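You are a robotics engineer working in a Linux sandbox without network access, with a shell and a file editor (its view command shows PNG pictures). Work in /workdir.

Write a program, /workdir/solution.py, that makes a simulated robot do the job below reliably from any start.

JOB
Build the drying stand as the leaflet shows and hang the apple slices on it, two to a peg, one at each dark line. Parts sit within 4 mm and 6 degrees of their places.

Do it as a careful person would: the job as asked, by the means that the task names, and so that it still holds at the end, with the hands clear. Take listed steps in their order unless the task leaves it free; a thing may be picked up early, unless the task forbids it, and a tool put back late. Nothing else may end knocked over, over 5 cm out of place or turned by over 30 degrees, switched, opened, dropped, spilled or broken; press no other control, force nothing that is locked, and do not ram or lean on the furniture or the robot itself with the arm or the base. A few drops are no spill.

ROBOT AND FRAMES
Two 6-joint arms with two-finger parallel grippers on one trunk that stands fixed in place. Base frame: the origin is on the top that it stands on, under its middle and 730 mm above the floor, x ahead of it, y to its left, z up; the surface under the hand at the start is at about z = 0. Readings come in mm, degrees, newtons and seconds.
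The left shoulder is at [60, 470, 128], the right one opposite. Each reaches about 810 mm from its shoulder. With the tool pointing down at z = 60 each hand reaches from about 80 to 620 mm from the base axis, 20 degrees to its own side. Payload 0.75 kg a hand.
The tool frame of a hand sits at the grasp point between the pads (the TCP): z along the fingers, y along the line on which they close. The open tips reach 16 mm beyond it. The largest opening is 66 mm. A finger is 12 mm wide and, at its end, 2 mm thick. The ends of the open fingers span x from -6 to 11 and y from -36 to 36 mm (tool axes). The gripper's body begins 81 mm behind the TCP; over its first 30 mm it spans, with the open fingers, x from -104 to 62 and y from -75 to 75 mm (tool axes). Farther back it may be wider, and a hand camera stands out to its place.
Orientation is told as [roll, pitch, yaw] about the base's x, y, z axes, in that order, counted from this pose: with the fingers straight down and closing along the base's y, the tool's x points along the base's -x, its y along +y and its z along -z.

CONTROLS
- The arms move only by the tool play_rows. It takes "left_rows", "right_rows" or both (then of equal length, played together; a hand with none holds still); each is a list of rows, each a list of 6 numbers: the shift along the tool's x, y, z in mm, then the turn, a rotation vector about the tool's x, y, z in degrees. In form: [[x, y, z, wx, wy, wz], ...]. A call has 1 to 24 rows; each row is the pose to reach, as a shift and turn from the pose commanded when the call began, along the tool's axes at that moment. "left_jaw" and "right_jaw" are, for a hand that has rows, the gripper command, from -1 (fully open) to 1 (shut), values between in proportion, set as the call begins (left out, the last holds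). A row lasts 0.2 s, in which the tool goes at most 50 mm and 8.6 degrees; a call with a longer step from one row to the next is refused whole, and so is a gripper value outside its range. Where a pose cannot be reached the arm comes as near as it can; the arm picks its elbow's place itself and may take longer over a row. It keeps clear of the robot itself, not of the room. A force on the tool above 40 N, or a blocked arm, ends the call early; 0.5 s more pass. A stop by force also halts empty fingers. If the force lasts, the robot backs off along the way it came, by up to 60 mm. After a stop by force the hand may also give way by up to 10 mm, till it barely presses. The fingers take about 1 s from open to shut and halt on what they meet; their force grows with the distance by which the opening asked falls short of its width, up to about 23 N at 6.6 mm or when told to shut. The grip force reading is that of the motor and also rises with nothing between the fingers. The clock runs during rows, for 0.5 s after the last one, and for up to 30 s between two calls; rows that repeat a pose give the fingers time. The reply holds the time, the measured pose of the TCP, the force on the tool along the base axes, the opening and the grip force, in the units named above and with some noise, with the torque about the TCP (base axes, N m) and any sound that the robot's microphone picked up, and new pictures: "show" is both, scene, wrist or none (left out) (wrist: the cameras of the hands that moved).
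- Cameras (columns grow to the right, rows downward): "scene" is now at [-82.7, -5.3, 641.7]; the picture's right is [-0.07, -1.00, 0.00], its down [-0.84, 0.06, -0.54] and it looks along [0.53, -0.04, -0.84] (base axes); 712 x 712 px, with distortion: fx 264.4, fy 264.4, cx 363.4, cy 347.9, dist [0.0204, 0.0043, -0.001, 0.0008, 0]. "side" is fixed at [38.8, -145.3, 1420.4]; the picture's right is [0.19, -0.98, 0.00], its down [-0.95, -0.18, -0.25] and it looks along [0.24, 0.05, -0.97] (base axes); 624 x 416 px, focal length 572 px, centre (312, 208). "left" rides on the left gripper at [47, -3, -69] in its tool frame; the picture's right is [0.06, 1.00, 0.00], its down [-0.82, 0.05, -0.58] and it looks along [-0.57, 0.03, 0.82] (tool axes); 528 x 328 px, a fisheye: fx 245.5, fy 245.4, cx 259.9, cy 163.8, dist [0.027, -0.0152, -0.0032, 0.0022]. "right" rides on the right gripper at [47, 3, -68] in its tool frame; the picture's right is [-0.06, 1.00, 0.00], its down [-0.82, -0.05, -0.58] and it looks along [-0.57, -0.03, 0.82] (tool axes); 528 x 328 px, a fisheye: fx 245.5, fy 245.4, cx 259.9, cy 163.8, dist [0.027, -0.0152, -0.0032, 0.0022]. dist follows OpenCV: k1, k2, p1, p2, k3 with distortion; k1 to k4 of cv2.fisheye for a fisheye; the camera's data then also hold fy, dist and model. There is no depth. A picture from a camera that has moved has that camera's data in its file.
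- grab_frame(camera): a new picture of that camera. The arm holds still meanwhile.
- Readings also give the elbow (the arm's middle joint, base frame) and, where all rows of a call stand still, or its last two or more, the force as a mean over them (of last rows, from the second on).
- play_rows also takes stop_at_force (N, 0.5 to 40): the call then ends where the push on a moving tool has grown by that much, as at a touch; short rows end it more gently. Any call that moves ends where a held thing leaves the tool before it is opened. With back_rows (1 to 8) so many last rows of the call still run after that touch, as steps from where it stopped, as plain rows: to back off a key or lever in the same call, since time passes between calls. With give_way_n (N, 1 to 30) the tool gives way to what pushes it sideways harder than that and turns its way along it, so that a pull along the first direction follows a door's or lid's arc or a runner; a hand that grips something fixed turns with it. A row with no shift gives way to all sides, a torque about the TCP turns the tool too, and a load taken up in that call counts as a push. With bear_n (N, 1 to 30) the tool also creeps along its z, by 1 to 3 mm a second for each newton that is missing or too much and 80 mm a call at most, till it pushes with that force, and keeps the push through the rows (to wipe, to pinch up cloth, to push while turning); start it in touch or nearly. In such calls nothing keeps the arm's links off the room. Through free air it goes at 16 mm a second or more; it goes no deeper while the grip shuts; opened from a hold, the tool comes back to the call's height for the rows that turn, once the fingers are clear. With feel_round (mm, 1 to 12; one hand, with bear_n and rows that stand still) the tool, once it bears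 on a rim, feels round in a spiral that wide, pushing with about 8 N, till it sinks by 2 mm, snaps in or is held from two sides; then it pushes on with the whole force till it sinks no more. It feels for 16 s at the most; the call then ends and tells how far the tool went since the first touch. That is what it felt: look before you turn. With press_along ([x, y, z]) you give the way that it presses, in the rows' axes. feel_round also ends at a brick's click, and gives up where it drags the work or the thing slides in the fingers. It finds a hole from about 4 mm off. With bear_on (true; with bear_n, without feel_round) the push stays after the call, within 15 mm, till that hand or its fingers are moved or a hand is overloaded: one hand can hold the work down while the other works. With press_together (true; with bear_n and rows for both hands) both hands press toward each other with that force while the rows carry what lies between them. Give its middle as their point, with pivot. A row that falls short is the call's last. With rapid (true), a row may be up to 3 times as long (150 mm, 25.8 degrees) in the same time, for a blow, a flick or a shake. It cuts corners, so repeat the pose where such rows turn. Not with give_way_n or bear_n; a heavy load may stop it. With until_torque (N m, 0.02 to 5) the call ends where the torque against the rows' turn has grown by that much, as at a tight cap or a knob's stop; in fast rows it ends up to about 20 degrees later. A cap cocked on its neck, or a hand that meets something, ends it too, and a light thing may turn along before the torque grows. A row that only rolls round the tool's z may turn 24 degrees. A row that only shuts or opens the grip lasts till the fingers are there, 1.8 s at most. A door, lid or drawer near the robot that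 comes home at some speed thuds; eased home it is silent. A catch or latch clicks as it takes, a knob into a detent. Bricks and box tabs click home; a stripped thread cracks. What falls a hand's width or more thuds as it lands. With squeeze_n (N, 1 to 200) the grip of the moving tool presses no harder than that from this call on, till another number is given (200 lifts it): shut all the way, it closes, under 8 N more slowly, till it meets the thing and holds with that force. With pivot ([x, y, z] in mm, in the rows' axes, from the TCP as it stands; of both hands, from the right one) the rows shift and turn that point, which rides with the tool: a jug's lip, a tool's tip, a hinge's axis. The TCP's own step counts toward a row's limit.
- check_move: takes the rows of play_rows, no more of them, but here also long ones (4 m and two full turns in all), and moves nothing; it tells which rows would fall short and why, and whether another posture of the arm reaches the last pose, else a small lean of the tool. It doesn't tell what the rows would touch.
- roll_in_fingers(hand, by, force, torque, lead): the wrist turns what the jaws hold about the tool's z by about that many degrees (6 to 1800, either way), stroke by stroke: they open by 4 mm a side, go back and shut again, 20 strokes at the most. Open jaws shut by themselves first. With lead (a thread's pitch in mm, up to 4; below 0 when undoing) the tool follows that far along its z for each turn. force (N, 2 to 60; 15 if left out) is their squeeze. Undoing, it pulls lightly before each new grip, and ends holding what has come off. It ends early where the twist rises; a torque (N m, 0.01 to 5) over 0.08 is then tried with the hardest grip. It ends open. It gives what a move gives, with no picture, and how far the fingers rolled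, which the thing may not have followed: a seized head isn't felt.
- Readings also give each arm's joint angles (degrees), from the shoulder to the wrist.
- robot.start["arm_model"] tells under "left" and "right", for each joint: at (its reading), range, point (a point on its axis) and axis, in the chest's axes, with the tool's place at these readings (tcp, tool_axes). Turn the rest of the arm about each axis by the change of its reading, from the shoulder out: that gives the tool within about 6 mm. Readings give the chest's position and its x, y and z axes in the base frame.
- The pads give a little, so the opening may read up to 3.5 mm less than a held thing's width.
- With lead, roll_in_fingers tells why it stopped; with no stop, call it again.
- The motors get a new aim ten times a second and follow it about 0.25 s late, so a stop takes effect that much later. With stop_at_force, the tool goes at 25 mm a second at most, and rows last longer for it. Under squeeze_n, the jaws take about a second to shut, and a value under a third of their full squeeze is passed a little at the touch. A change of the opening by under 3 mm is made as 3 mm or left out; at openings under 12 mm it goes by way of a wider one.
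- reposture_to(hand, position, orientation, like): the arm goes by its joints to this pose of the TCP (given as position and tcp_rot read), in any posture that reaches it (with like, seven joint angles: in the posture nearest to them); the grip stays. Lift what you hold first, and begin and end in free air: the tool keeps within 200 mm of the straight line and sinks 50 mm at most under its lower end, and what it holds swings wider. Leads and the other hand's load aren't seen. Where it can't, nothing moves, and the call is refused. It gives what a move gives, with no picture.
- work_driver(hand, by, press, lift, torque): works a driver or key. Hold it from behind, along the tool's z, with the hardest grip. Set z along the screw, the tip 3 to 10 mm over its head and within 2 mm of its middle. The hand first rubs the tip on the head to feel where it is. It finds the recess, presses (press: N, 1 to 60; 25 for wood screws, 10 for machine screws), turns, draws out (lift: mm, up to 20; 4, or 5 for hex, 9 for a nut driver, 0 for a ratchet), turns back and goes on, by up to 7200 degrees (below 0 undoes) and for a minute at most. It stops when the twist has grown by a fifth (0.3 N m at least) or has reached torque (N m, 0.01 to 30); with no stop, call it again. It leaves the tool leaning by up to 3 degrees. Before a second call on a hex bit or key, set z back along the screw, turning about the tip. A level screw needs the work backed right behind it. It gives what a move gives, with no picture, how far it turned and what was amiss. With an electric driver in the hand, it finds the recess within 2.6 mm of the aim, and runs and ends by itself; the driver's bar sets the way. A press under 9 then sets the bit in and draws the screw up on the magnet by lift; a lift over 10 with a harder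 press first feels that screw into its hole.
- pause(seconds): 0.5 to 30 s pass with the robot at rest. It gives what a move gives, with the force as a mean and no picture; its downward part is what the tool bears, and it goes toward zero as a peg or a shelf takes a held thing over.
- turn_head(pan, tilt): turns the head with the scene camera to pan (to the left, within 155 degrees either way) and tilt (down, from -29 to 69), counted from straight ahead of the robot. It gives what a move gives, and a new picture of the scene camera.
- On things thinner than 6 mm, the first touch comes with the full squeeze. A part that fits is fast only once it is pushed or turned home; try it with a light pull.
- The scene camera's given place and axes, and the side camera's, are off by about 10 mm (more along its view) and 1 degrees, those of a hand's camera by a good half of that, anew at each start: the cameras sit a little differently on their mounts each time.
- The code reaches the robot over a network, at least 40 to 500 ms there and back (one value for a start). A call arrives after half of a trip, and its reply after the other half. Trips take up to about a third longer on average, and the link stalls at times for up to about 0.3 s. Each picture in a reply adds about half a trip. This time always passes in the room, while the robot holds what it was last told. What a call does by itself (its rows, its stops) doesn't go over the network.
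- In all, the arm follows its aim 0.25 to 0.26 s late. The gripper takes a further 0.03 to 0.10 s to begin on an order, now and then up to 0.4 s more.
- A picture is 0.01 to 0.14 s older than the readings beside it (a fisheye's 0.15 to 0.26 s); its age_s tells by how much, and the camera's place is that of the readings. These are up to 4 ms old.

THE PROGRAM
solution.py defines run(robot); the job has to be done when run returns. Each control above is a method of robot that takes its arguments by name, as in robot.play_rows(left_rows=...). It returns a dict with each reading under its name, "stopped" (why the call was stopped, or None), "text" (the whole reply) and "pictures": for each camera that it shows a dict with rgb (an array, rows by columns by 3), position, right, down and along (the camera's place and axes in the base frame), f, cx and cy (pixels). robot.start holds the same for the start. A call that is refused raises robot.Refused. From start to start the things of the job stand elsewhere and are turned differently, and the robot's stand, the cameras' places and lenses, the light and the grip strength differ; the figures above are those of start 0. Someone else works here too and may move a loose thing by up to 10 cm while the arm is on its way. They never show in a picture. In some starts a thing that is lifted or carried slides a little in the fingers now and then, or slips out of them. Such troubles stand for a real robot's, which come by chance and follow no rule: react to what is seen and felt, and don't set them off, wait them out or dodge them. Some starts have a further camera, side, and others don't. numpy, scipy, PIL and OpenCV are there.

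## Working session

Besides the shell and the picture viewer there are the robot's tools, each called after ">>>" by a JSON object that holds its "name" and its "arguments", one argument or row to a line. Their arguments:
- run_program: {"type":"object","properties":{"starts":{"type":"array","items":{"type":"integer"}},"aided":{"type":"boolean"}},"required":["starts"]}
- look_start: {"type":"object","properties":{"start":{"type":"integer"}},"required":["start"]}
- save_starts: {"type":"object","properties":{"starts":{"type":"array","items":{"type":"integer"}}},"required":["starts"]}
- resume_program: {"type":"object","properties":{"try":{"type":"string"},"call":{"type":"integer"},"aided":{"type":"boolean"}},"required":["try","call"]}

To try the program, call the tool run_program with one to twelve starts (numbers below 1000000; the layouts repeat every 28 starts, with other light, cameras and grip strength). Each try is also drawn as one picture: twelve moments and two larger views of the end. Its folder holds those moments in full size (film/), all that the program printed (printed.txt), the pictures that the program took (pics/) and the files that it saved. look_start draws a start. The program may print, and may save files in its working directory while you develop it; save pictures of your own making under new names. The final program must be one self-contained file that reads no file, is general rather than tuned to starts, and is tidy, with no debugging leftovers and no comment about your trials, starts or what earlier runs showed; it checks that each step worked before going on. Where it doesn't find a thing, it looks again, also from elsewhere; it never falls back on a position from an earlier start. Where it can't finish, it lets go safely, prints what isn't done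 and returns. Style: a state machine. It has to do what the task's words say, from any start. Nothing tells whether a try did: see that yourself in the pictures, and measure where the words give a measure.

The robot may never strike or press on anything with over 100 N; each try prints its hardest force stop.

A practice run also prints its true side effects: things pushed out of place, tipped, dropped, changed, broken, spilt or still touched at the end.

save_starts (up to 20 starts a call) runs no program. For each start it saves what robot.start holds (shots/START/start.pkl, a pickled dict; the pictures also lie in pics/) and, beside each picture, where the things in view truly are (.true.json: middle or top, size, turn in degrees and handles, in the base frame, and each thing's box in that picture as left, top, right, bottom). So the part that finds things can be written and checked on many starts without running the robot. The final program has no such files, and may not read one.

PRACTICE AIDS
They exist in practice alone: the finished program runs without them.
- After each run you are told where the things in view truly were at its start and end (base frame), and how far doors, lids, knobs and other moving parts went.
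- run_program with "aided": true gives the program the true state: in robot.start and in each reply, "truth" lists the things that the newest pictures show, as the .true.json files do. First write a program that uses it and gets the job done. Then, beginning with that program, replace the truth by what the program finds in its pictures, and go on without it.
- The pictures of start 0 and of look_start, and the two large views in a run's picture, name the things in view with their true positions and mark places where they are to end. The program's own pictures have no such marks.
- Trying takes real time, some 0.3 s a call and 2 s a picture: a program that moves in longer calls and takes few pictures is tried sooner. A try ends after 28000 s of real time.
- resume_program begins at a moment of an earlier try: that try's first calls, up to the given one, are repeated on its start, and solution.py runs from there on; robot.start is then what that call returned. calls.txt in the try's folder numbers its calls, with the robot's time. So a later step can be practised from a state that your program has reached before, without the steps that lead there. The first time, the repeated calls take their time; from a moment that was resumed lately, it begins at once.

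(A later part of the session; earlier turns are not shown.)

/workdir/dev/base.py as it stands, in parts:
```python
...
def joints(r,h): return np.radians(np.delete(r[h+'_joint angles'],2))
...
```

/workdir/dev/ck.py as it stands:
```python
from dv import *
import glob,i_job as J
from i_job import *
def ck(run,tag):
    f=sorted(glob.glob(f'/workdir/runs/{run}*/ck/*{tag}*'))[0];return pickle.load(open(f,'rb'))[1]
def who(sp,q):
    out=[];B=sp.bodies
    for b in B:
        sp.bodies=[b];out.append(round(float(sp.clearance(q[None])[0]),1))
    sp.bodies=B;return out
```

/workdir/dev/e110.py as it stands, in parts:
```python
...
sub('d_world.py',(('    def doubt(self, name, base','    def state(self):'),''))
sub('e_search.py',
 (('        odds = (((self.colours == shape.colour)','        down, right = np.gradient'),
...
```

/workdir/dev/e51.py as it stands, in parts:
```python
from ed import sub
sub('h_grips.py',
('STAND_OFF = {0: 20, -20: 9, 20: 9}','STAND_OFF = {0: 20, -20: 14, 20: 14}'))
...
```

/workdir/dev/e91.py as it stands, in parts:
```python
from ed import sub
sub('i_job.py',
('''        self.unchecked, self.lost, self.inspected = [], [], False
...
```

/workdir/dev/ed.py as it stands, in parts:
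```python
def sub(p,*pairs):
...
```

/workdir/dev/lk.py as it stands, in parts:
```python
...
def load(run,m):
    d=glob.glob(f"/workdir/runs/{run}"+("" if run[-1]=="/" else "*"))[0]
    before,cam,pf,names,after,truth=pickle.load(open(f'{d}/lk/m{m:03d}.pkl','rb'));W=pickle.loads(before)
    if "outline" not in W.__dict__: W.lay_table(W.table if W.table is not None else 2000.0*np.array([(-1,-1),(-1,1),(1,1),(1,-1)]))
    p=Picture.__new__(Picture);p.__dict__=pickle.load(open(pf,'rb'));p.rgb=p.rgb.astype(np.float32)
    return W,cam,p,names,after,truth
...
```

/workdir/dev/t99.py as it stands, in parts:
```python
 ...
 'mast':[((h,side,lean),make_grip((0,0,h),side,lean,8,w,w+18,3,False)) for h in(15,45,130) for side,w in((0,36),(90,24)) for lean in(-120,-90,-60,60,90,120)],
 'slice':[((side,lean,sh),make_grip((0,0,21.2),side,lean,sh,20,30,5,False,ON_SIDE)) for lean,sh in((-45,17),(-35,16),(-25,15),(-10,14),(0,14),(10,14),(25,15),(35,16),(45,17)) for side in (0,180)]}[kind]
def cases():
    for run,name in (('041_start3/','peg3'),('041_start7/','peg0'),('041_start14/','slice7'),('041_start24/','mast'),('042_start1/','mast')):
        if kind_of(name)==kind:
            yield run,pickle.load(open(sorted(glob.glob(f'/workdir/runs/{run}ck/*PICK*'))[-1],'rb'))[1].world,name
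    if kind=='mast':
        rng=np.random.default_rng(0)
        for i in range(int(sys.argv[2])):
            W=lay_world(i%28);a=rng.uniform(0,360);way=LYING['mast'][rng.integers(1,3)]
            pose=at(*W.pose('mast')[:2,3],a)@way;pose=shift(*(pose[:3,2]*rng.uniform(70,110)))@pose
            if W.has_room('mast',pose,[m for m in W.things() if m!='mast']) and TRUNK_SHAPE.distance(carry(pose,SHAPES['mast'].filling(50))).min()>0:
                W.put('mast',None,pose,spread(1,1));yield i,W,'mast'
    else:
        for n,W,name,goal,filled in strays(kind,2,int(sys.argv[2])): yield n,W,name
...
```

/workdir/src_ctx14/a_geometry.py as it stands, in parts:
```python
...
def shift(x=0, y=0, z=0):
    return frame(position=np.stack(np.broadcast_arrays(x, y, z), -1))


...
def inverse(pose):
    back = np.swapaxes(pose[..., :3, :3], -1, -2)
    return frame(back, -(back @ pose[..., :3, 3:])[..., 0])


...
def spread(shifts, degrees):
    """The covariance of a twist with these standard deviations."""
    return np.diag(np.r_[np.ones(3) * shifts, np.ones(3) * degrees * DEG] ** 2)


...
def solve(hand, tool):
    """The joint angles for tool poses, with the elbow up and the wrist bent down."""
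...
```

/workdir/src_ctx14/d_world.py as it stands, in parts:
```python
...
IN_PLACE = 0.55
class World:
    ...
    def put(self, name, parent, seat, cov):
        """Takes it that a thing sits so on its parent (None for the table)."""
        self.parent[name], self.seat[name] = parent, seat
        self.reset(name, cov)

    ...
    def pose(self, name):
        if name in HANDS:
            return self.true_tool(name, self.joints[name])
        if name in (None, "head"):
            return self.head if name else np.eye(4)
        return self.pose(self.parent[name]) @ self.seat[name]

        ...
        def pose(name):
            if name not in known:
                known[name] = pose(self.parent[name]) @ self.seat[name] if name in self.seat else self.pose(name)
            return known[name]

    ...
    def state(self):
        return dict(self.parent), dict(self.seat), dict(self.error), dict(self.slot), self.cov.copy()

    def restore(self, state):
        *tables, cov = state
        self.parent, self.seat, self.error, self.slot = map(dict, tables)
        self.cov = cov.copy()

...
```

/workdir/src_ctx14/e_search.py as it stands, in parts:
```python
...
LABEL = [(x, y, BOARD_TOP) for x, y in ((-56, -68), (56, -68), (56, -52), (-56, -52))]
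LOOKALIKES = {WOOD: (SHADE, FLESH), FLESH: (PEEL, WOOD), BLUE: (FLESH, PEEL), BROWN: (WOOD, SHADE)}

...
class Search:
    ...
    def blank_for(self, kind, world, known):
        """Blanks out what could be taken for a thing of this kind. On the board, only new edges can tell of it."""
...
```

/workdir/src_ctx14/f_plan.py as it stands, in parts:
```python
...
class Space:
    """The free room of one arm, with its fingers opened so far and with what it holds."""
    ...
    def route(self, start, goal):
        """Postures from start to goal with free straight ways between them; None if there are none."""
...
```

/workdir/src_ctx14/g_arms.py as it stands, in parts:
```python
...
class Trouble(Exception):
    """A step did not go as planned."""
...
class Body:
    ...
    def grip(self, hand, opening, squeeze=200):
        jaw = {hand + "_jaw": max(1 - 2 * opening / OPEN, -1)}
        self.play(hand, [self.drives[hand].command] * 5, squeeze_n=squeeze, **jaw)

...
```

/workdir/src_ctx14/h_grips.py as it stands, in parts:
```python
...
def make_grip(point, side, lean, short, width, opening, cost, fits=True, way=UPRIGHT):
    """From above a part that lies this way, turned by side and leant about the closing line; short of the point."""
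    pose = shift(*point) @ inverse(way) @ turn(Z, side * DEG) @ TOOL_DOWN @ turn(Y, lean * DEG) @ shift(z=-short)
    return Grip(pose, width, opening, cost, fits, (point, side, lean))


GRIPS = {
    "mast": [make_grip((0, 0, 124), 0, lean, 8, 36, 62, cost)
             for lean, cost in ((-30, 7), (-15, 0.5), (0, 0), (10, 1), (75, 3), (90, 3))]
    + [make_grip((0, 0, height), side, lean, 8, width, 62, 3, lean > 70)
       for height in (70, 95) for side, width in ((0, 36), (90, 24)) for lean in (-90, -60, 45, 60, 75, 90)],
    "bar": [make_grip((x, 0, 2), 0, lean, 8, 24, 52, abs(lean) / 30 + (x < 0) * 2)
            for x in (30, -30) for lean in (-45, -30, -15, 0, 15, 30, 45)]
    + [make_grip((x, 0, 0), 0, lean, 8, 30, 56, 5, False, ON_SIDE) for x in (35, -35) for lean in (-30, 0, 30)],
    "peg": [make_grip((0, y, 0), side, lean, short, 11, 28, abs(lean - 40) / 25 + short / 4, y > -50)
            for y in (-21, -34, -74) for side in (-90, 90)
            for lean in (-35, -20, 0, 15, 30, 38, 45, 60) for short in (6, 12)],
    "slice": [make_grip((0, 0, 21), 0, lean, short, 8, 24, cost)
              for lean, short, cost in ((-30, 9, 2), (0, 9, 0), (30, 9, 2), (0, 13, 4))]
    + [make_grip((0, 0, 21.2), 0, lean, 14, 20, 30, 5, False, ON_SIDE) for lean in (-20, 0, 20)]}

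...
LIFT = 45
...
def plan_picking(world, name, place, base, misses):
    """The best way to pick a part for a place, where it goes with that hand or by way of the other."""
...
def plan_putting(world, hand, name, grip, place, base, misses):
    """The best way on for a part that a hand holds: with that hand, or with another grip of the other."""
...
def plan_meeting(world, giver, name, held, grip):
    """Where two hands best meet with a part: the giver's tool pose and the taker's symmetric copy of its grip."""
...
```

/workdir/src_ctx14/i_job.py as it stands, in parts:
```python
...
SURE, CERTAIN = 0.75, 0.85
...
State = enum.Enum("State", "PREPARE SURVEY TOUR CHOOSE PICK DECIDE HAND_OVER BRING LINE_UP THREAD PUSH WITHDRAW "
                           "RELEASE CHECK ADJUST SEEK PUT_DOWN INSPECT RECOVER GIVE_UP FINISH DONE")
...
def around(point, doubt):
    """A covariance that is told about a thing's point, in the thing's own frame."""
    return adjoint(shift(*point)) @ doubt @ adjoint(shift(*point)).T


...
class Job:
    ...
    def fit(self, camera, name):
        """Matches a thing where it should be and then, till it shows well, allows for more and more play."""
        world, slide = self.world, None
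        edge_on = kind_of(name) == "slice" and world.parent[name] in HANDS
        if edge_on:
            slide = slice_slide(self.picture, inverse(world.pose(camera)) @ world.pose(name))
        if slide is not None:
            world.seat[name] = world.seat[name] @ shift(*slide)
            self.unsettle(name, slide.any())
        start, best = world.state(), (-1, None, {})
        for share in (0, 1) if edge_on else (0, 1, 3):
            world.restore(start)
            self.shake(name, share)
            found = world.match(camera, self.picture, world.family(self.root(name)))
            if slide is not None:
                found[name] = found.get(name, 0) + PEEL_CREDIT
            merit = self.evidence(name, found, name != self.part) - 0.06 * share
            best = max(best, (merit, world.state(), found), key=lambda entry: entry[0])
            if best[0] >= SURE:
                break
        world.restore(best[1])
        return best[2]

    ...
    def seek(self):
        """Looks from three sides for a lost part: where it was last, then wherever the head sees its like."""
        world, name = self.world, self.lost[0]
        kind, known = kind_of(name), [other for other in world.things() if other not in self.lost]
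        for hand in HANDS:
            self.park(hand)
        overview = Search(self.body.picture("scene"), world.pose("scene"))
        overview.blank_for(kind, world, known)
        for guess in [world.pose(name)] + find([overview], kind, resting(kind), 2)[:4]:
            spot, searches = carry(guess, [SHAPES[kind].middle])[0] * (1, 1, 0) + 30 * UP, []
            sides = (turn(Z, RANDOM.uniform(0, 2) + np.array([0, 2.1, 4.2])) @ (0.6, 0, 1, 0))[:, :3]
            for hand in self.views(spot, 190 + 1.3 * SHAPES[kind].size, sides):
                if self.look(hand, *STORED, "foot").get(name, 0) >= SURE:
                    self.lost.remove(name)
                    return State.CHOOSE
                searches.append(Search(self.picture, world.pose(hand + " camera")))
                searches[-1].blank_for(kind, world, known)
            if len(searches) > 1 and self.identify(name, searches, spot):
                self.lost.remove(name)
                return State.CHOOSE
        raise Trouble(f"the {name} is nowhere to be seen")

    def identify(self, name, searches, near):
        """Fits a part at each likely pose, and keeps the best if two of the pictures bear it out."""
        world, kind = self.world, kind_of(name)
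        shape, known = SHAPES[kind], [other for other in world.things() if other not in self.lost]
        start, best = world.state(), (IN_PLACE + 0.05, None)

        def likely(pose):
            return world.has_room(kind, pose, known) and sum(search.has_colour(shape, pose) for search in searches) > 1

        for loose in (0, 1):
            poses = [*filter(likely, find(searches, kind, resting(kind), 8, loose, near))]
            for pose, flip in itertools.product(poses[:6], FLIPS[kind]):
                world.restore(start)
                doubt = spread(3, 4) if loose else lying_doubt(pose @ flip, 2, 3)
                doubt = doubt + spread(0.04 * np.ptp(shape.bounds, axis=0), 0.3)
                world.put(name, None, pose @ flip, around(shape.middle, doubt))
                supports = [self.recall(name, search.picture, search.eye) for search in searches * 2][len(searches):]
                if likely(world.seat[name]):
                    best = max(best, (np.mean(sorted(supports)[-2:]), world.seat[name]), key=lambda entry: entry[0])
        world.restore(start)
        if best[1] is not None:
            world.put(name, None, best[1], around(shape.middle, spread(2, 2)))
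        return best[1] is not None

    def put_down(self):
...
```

View /workdir/v/a.png

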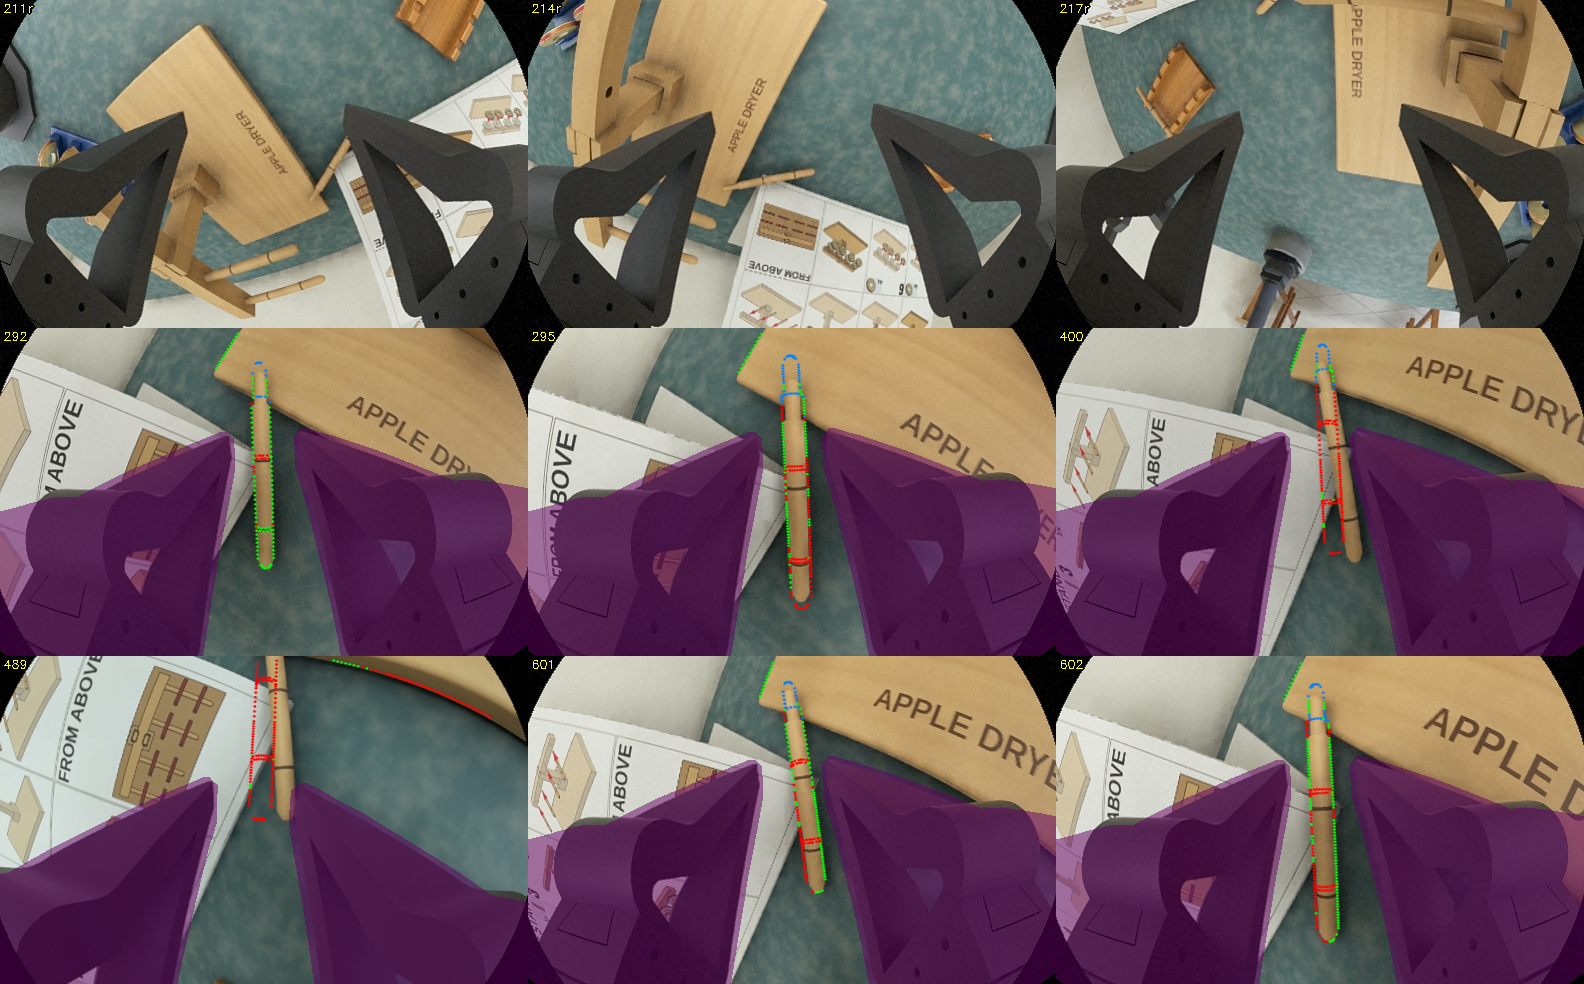

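```bash
cd /workdir/dev; cat ed.py; sed -i 's/((-45,17),(-35,16),(-25,15),(-10,14),(0,14),(10,14),(25,15),(35,16),(45,17))/((-35,16.5),(-28,16),(-10,14),(0,14),(10,14),(20,15),(28,16),(35,16.5))/' t99.py; timeout 400 python t99.py slice 150
```

```text
def sub(p,*pairs):
    p='/workdir/src/'+p if '/' not in p else p
    s=open(p).read()
    for a,b in pairs:
        if isinstance(a,tuple): a=s[s.index(a[0]):s.index(a[1],s.index(a[0])) if a[1] else None]
        assert s.count(a)==1,(p,a,s.count(a))
        s=s.replace(a,b)
    open(p,'w').write(s)
041_start14/ [(0, -10, 14), (180, 20, 15)]
slice total 151 stuck 66 freed 18
(0, -35, 16.5) 12
(0, 35, 16.5) 5
(0, -10, 14) 1
```

```bash
cd /workdir/dev; PYTHONPATH=. python - <<'E'
from ed import sub
sub('e_search.py',("FLESH: (PEEL, WOOD), BLUE","FLESH: (PEEL, WOOD, WHITE), BLUE"))
sub('h_grips.py',
("""       for height in (70, 95) for side, width in ((0, 36), (90, 24)) for lean in (-90, -60, 45, 60, 75, 90)],
""","""       for height in (70, 95) for side, width in ((0, 36), (90, 24)) for lean in (-90, -60, 45, 60, 75, 90)]
    + [make_grip((0, 0, 18), side, lean, 8, width, width + 18, AWKWARD, False)
       for side, width in ((0, 36), (90, 24)) for lean in (-120, -90, -60, 120)],
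"""),
("""            for lean in (-35, -20, 0, 15, 30, 38, 45, 60) for short in (6, 12)],
""","""            for lean in (-35, -20, 0, 15, 30, 38, 45, 60) for short in (6, 12)]
    + [make_grip((0, y, 0), side, lean, 12 + abs(lean) / 15, 11, 22, AWKWARD, False)
       for y in (-6, -101) for side in (-90, 90) for lean in (-22, 0, 22, 45)],
"""),
("for lean in (-20, 0, 20)]}","for lean in (-20, -10, 0, 10, 20)]}"),
("""GRIPS = {
""","""# The cost of a grip at a part's very end, which serves only for a stray that lies in a tight spot.
AWKWARD = 30
GRIPS = {
"""))
sub('i_job.py',
("""        if edge_on:
            slide =""","""        if edge_on and world.parent[name] == world.parent[camera]:
            slide ="""),
("""        overview.blank_for(kind, world, known)
        for guess""","""        overview.blank_for(kind, world, known)
        finds = [(IN_PLACE + 0.05, None)]
        for guess"""),
("""            if len(searches) > 1 and self.identify(name, searches, spot):
                self.lost.remove(name)
                return State.CHOOSE
        raise Trouble(f"the {name} is nowhere to be seen")
""","""            finds += self.identify(name, searches, spot) if len(searches) > 1 else []
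            support, seat = max(finds, key=lambda entry: entry[0])
            if support >= CERTAIN:
                break
        if seat is None:
            raise Trouble(f"the {name} is nowhere to be seen")
        world.put(name, None, seat, around(SHAPES[kind].middle, spread(2, 2)))
        self.lost.remove(name)
        return State.CHOOSE
"""),
('''"""Fits a part at each likely pose, and keeps the best if two of the pictures bear it out."""''','''"""Fits a part at each likely pose, and lists the results with the support that the best two pictures give."""'''),
("        start, best = world.state(), (IN_PLACE + 0.05, None)\n\n        def likely","        start, finds = world.state(), []\n\n        def likely"),
("""                    best = max(best, (np.mean(sorted(supports)[-2:]), world.seat[name]), key=lambda entry: entry[0])
        world.restore(start)
        if best[1] is not None:
            world.put(name, None, best[1], around(shape.middle, spread(2, 2)))
        return best[1] is not None
""","""                    finds.append((np.mean(sorted(supports)[-2:]), world.seat[name]))
        world.restore(start)
        return finds
"""))
E
cat > t105.py <<'E'
from ck import *
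import time
for run,name in (('041_start3/','peg3'),('041_start7/','peg0'),('041_start14/','slice7'),('041_start24/','mast'),('042_start1/','mast')):
    j=pickle.load(open(sorted(glob.glob(f'/workdir/runs/{run}ck/*PICK*'))[-1],'rb'))[1];W=j.world;t=time.time()
    pl=plan_picking(W,name,j.place,W.pose(j.base),j.misses[j.goal]);print(run,pl.cost,pl.hand,pl.grip.sort,'%.1fs'%(time.time()-t))
    if np.isinf(pl.cost): continue
    tool=W.pose(name)@pl.copy@pl.grip.pose;q=lambda T,h=pl.hand:solve(h,T)
    print('   route in',Space(W,pl.hand,pl.grip.opening).route(W.joints[pl.hand],q(tool@shift(z=-60))) is not None)
    W.put(name,pl.hand,inverse(pl.grip.pose),spread(1,1));W.opening[pl.hand]=pl.grip.width
    pp=plan_putting(W,pl.hand,name,pl.grip,j.place,W.pose(j.base),j.misses[j.goal]);print('   then',pp.cost,pp.hand,pp.grip.sort)
    m=plan_meeting(W,pl.hand,name,pl.grip,pp.grip);print('   meeting',m is not None, m is not None and Space(W,pl.hand,pl.grip.width).route(q(shift(z=LIFT)@tool),q(m[0])) is not None)
E
python t105.py; python t102.py 042_start12/ 714 | head
```

```text
041_start3/ 33.07064944389226 left ((0, -101, 0), -90, 45) 29.1s
   route in True
   then 10.172284367682927 right ((0, -21, 0), -90, 30)
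   meeting True True
041_start7/ inf right ((0, -21, 0), -90, -35) 0.7s
041_start14/ 32.81064257960732 right ((0, 0, 21.2), 0, -10) 0.5s
   route in True
   then 23.26906331565085 left ((0, 0, 21), 0, 0)
   meeting True True
041_start24/ inf right ((0, 0, 124), 0, -30) 0.6s
042_start1/ 27.206568817530197 left ((0, 0, 18), 0, 120) 0.1s
   route in True
   then 11.738189609030984 right ((0, 0, 95), 90, 75)
   meeting True True
{'c': 714, 'views': [741, 745, 748], 'ok': False}
    0 [0.97 0.94 0.98] [ 147.2 -194.1    3.2] [ 0.  1. -0.] room True [True, True, True]
{'c': 714, 'views': [787, 790, 793], 'ok': False}
    0 [0.97 0.9  0.96] [ 147.7 -193.6    3.2] [ 0.  1. -0.] room True [True, True, True]
{'c': 714, 'views': [838, 841, 844], 'ok': False}
    0 [0.92 0.99 0.97] [ 147.1 -193.2    3.5] [-0.    1.    0.01] room True [True, True, True]
{'c': 714, 'views': [883, 887, 890], 'ok': False}
    0 [0.   0.95 0.94] [ 146.8 -193.5    3.5] [-0.  1.  0.] room True [True, True, True]
{'c': 714, 'views': [959, 962, 965], 'ok': False}
    0 [0.94 0.97 0.94] [ 147.2 -193.8    3.3] [0. 1. 0.] room True [True, True, True]
```

```bash
cd /workdir; cd dev; cat t94.py | head -20; timeout 560 python t94.py 2>&1 | tail -40
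```

```text
from dry import *
from multiprocessing import Pool
def tag(W,h,g,k):
    so=g.sort
    if k=='mast': return 'z%d/%d/%d'%(so[0][2],so[1],so[2])
    if k=='bar': return 'x%d/%d'%(so[0][0],so[2])
    return '%d/%d%s'%(so[1],so[2],'B'*int(blindness(W.seat[h+' camera'],g)/3))
def one(n):
    W=lay_world(n);filled={'ground':'foot'};out=[]
    for i,k in enumerate(working_order(W.pose('foot'))[:int(os.environ.get("N",6))]):
            p=PLACES[k];names=[m for m in W.things() if kind_of(m)==p.kind and m not in filled.values()]
            names.sort(key=lambda m:np.linalg.norm(W.pose(m)[:3,3]-SHOULDER['right']))
            m=names[0];pl=plan_picking(W,m,p,W.pose(filled[p.on]),collections.Counter())
            pp=plan_putting(W,pl.hand,m,pl.grip,p,W.pose(filled[p.on]),collections.Counter())
            out.append('%s%s%s=%.0f'%(pl.hand[0].upper(),'>'*(pp.hand!=pl.hand),tag(W,pp.hand,pp.grip,p.kind),pl.cost));W.put(m,filled[p.on],p.seat,spread(1,1));filled[k]=m
    return '%2d '%n+' '.join(o.ljust(17) for o in out)
if __name__=='__main__':
    for r in Pool(2).map(one,range(28)): print(r)
 0 L>z124/0/-15=15   Rx30/15=1         L>-90/15=29       R90/0BB=14        L-90/45=7         L-90/45=4        
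 1 Rz124/0/75=5      Rx30/30=1         L-90/45=3         L-90/38=8         L>-90/30=14       L>-90/30=14      
 2 Rz124/0/-15=1     Rx30/15=1         R90/15BB=15       R90/0BB=12        L-90/45=8         L-90/45=5        
 3 Rz124/0/-15=2     Rx30/15=1         R-90/45=5         L>-90/30=13       L>-90/30=13       L>-90/30=13      
 4 Lz95/0/75=24      Rx30/15=4         R-90/45=3         R-90/45=3         R-90/45=4         R-90/45=7        
 5 Rz124/0/-15=3     Rx30/0=0          R-90/38=14        R-90/38=11        L-90/45=12        L-90/45=10       
 6 Rz124/0/75=4      Rx30/30=1         L-90/45=3         L-90/38=8         L>-90/30=14       L>-90/30=14      
 7 L>z124/0/-15=15   Rx30/0=0          R90/0BB=11        R90/0BB=12        L-90/45=4         L-90/45=4        
 8 Rz124/0/-15=1     Rx30/-30=2        R-90/30B=19       L>-90/30=15       L>-90/30=14       L>-90/30=14      
 9 Rz124/0/75=4      Rx30/15=3         L-90/45=3         L-90/38=10        L>-90/30=14       L>-90/30=14      
10 Rz95/90/75=5      Rx30/30=3         L-90/45=3         L-90/45=3         L>-90/30=14       L>-90/30=14      
11 Rz124/0/75=4      Rx30/0=0          R90/0BB=11        R-90/38=8         L-90/45=11        L-90/45=6        
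12 Rz124/0/0=0       Rx30/0=0          L-90/45=3         R-90/45=4         R-90/45=7         L>-90/30=13      
13 Lz124/0/75=5      Rx-30/-15=4       L90/0BB=11        L>-90/30=14       L>-90/30=14       L>-90/30=15      
14 Rz95/90/75=7      Rx30/0=0          L-90/45=10        L>-90/-20=15      L>-90/-20=15      L>-90/-20=15     
15 Rz124/0/-15=2     Rx30/-30=1        L>-90/15=23       R90/0BB=18        L>-90/30=14       L>-90/30=14      
16 Lz124/0/-15=10    Lx30/-45=4        L>-90/30=14       L>-90/30=14       L90/15BB=13       L>-90/30=14      
17 Lz124/0/75=6      Rx30/0=0          L-90/45=3         L-90/45=4         R-90/45=12        L>-90/30=13      
18 Rz124/0/75=5      Rx30/30=1         L-90/45=3         L-90/38=10        L>-90/30=13       L>-90/30=14      
19 L>z124/0/75=17    Rx30/30=4         R-90/45=6         R-90/38=8         R90/0BB=13        L>-90/30=14      
20 Rz124/0/0=0       Rx30/0=0          L-90/38=11        L90/15BB=12       L>-90/-20=15      L>-90/-20=15     
21 Rz124/0/75=4      Rx30/30=2         L-90/45=3         L>-90/30=13       L>-90/30=13       L>-90/30=13      
22 L>z124/0/-15=15   Rx30/0=0          R-90/45=5         R-90/45=6         L>-90/30=13       L>-90/30=13      
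23 Rz124/0/0=0       Rx30/45=2         L90/15BB=11       R-90/38=14        L>-90/30=15       L>-90/-20=15     
24 Rz124/0/-15=1     Rx30/0=0          L>-90/-20=17      R-90/30B=13       L-90/45=8         L-90/45=4        
25 Rz124/0/-15=5     Rx30/-30=3        R-90/30B=20       R-90/38=13        L>-90/30=14       L>-90/30=13      
26 Rz124/0/-15=6     Rx-30/-30=3       R-90/30B=18       R-90/38=11        L>-90/30=13       L>-90/30=13      
27 Rz124/0/75=4      Rx30/15=1         L-90/45=4         L-90/38=8         L-90/30B=11       L>-90/30=14      
```

```bash
cd /workdir/dev; sed -i "s/out.append('%s%s%s=%.0f'%(pl.hand\[0\].upper()/out.append('!'*(pl.grip.cost==AWKWARD)+'%s%s%s=%.0f'%(pl.hand[0].upper()/" t94.py; timeout 560 python t94.py 2>&1 | grep -c '!' ; cd ..; cat > dev/exp7.py <<'E'
"""practice only: one peg and one slice let go in mid-carry, mast or bar at the first lift"""
import exp5
def run(robot): exp5.run(robot)
E
cat > solution.py <<'E'
import sys; sys.path.insert(0,'/workdir/dev'); import exp5
def run(robot): exp5.run(robot)
E
rm -rf runs/041_*/pics runs/042_*/pics runs/040_*
```

```text
0
```

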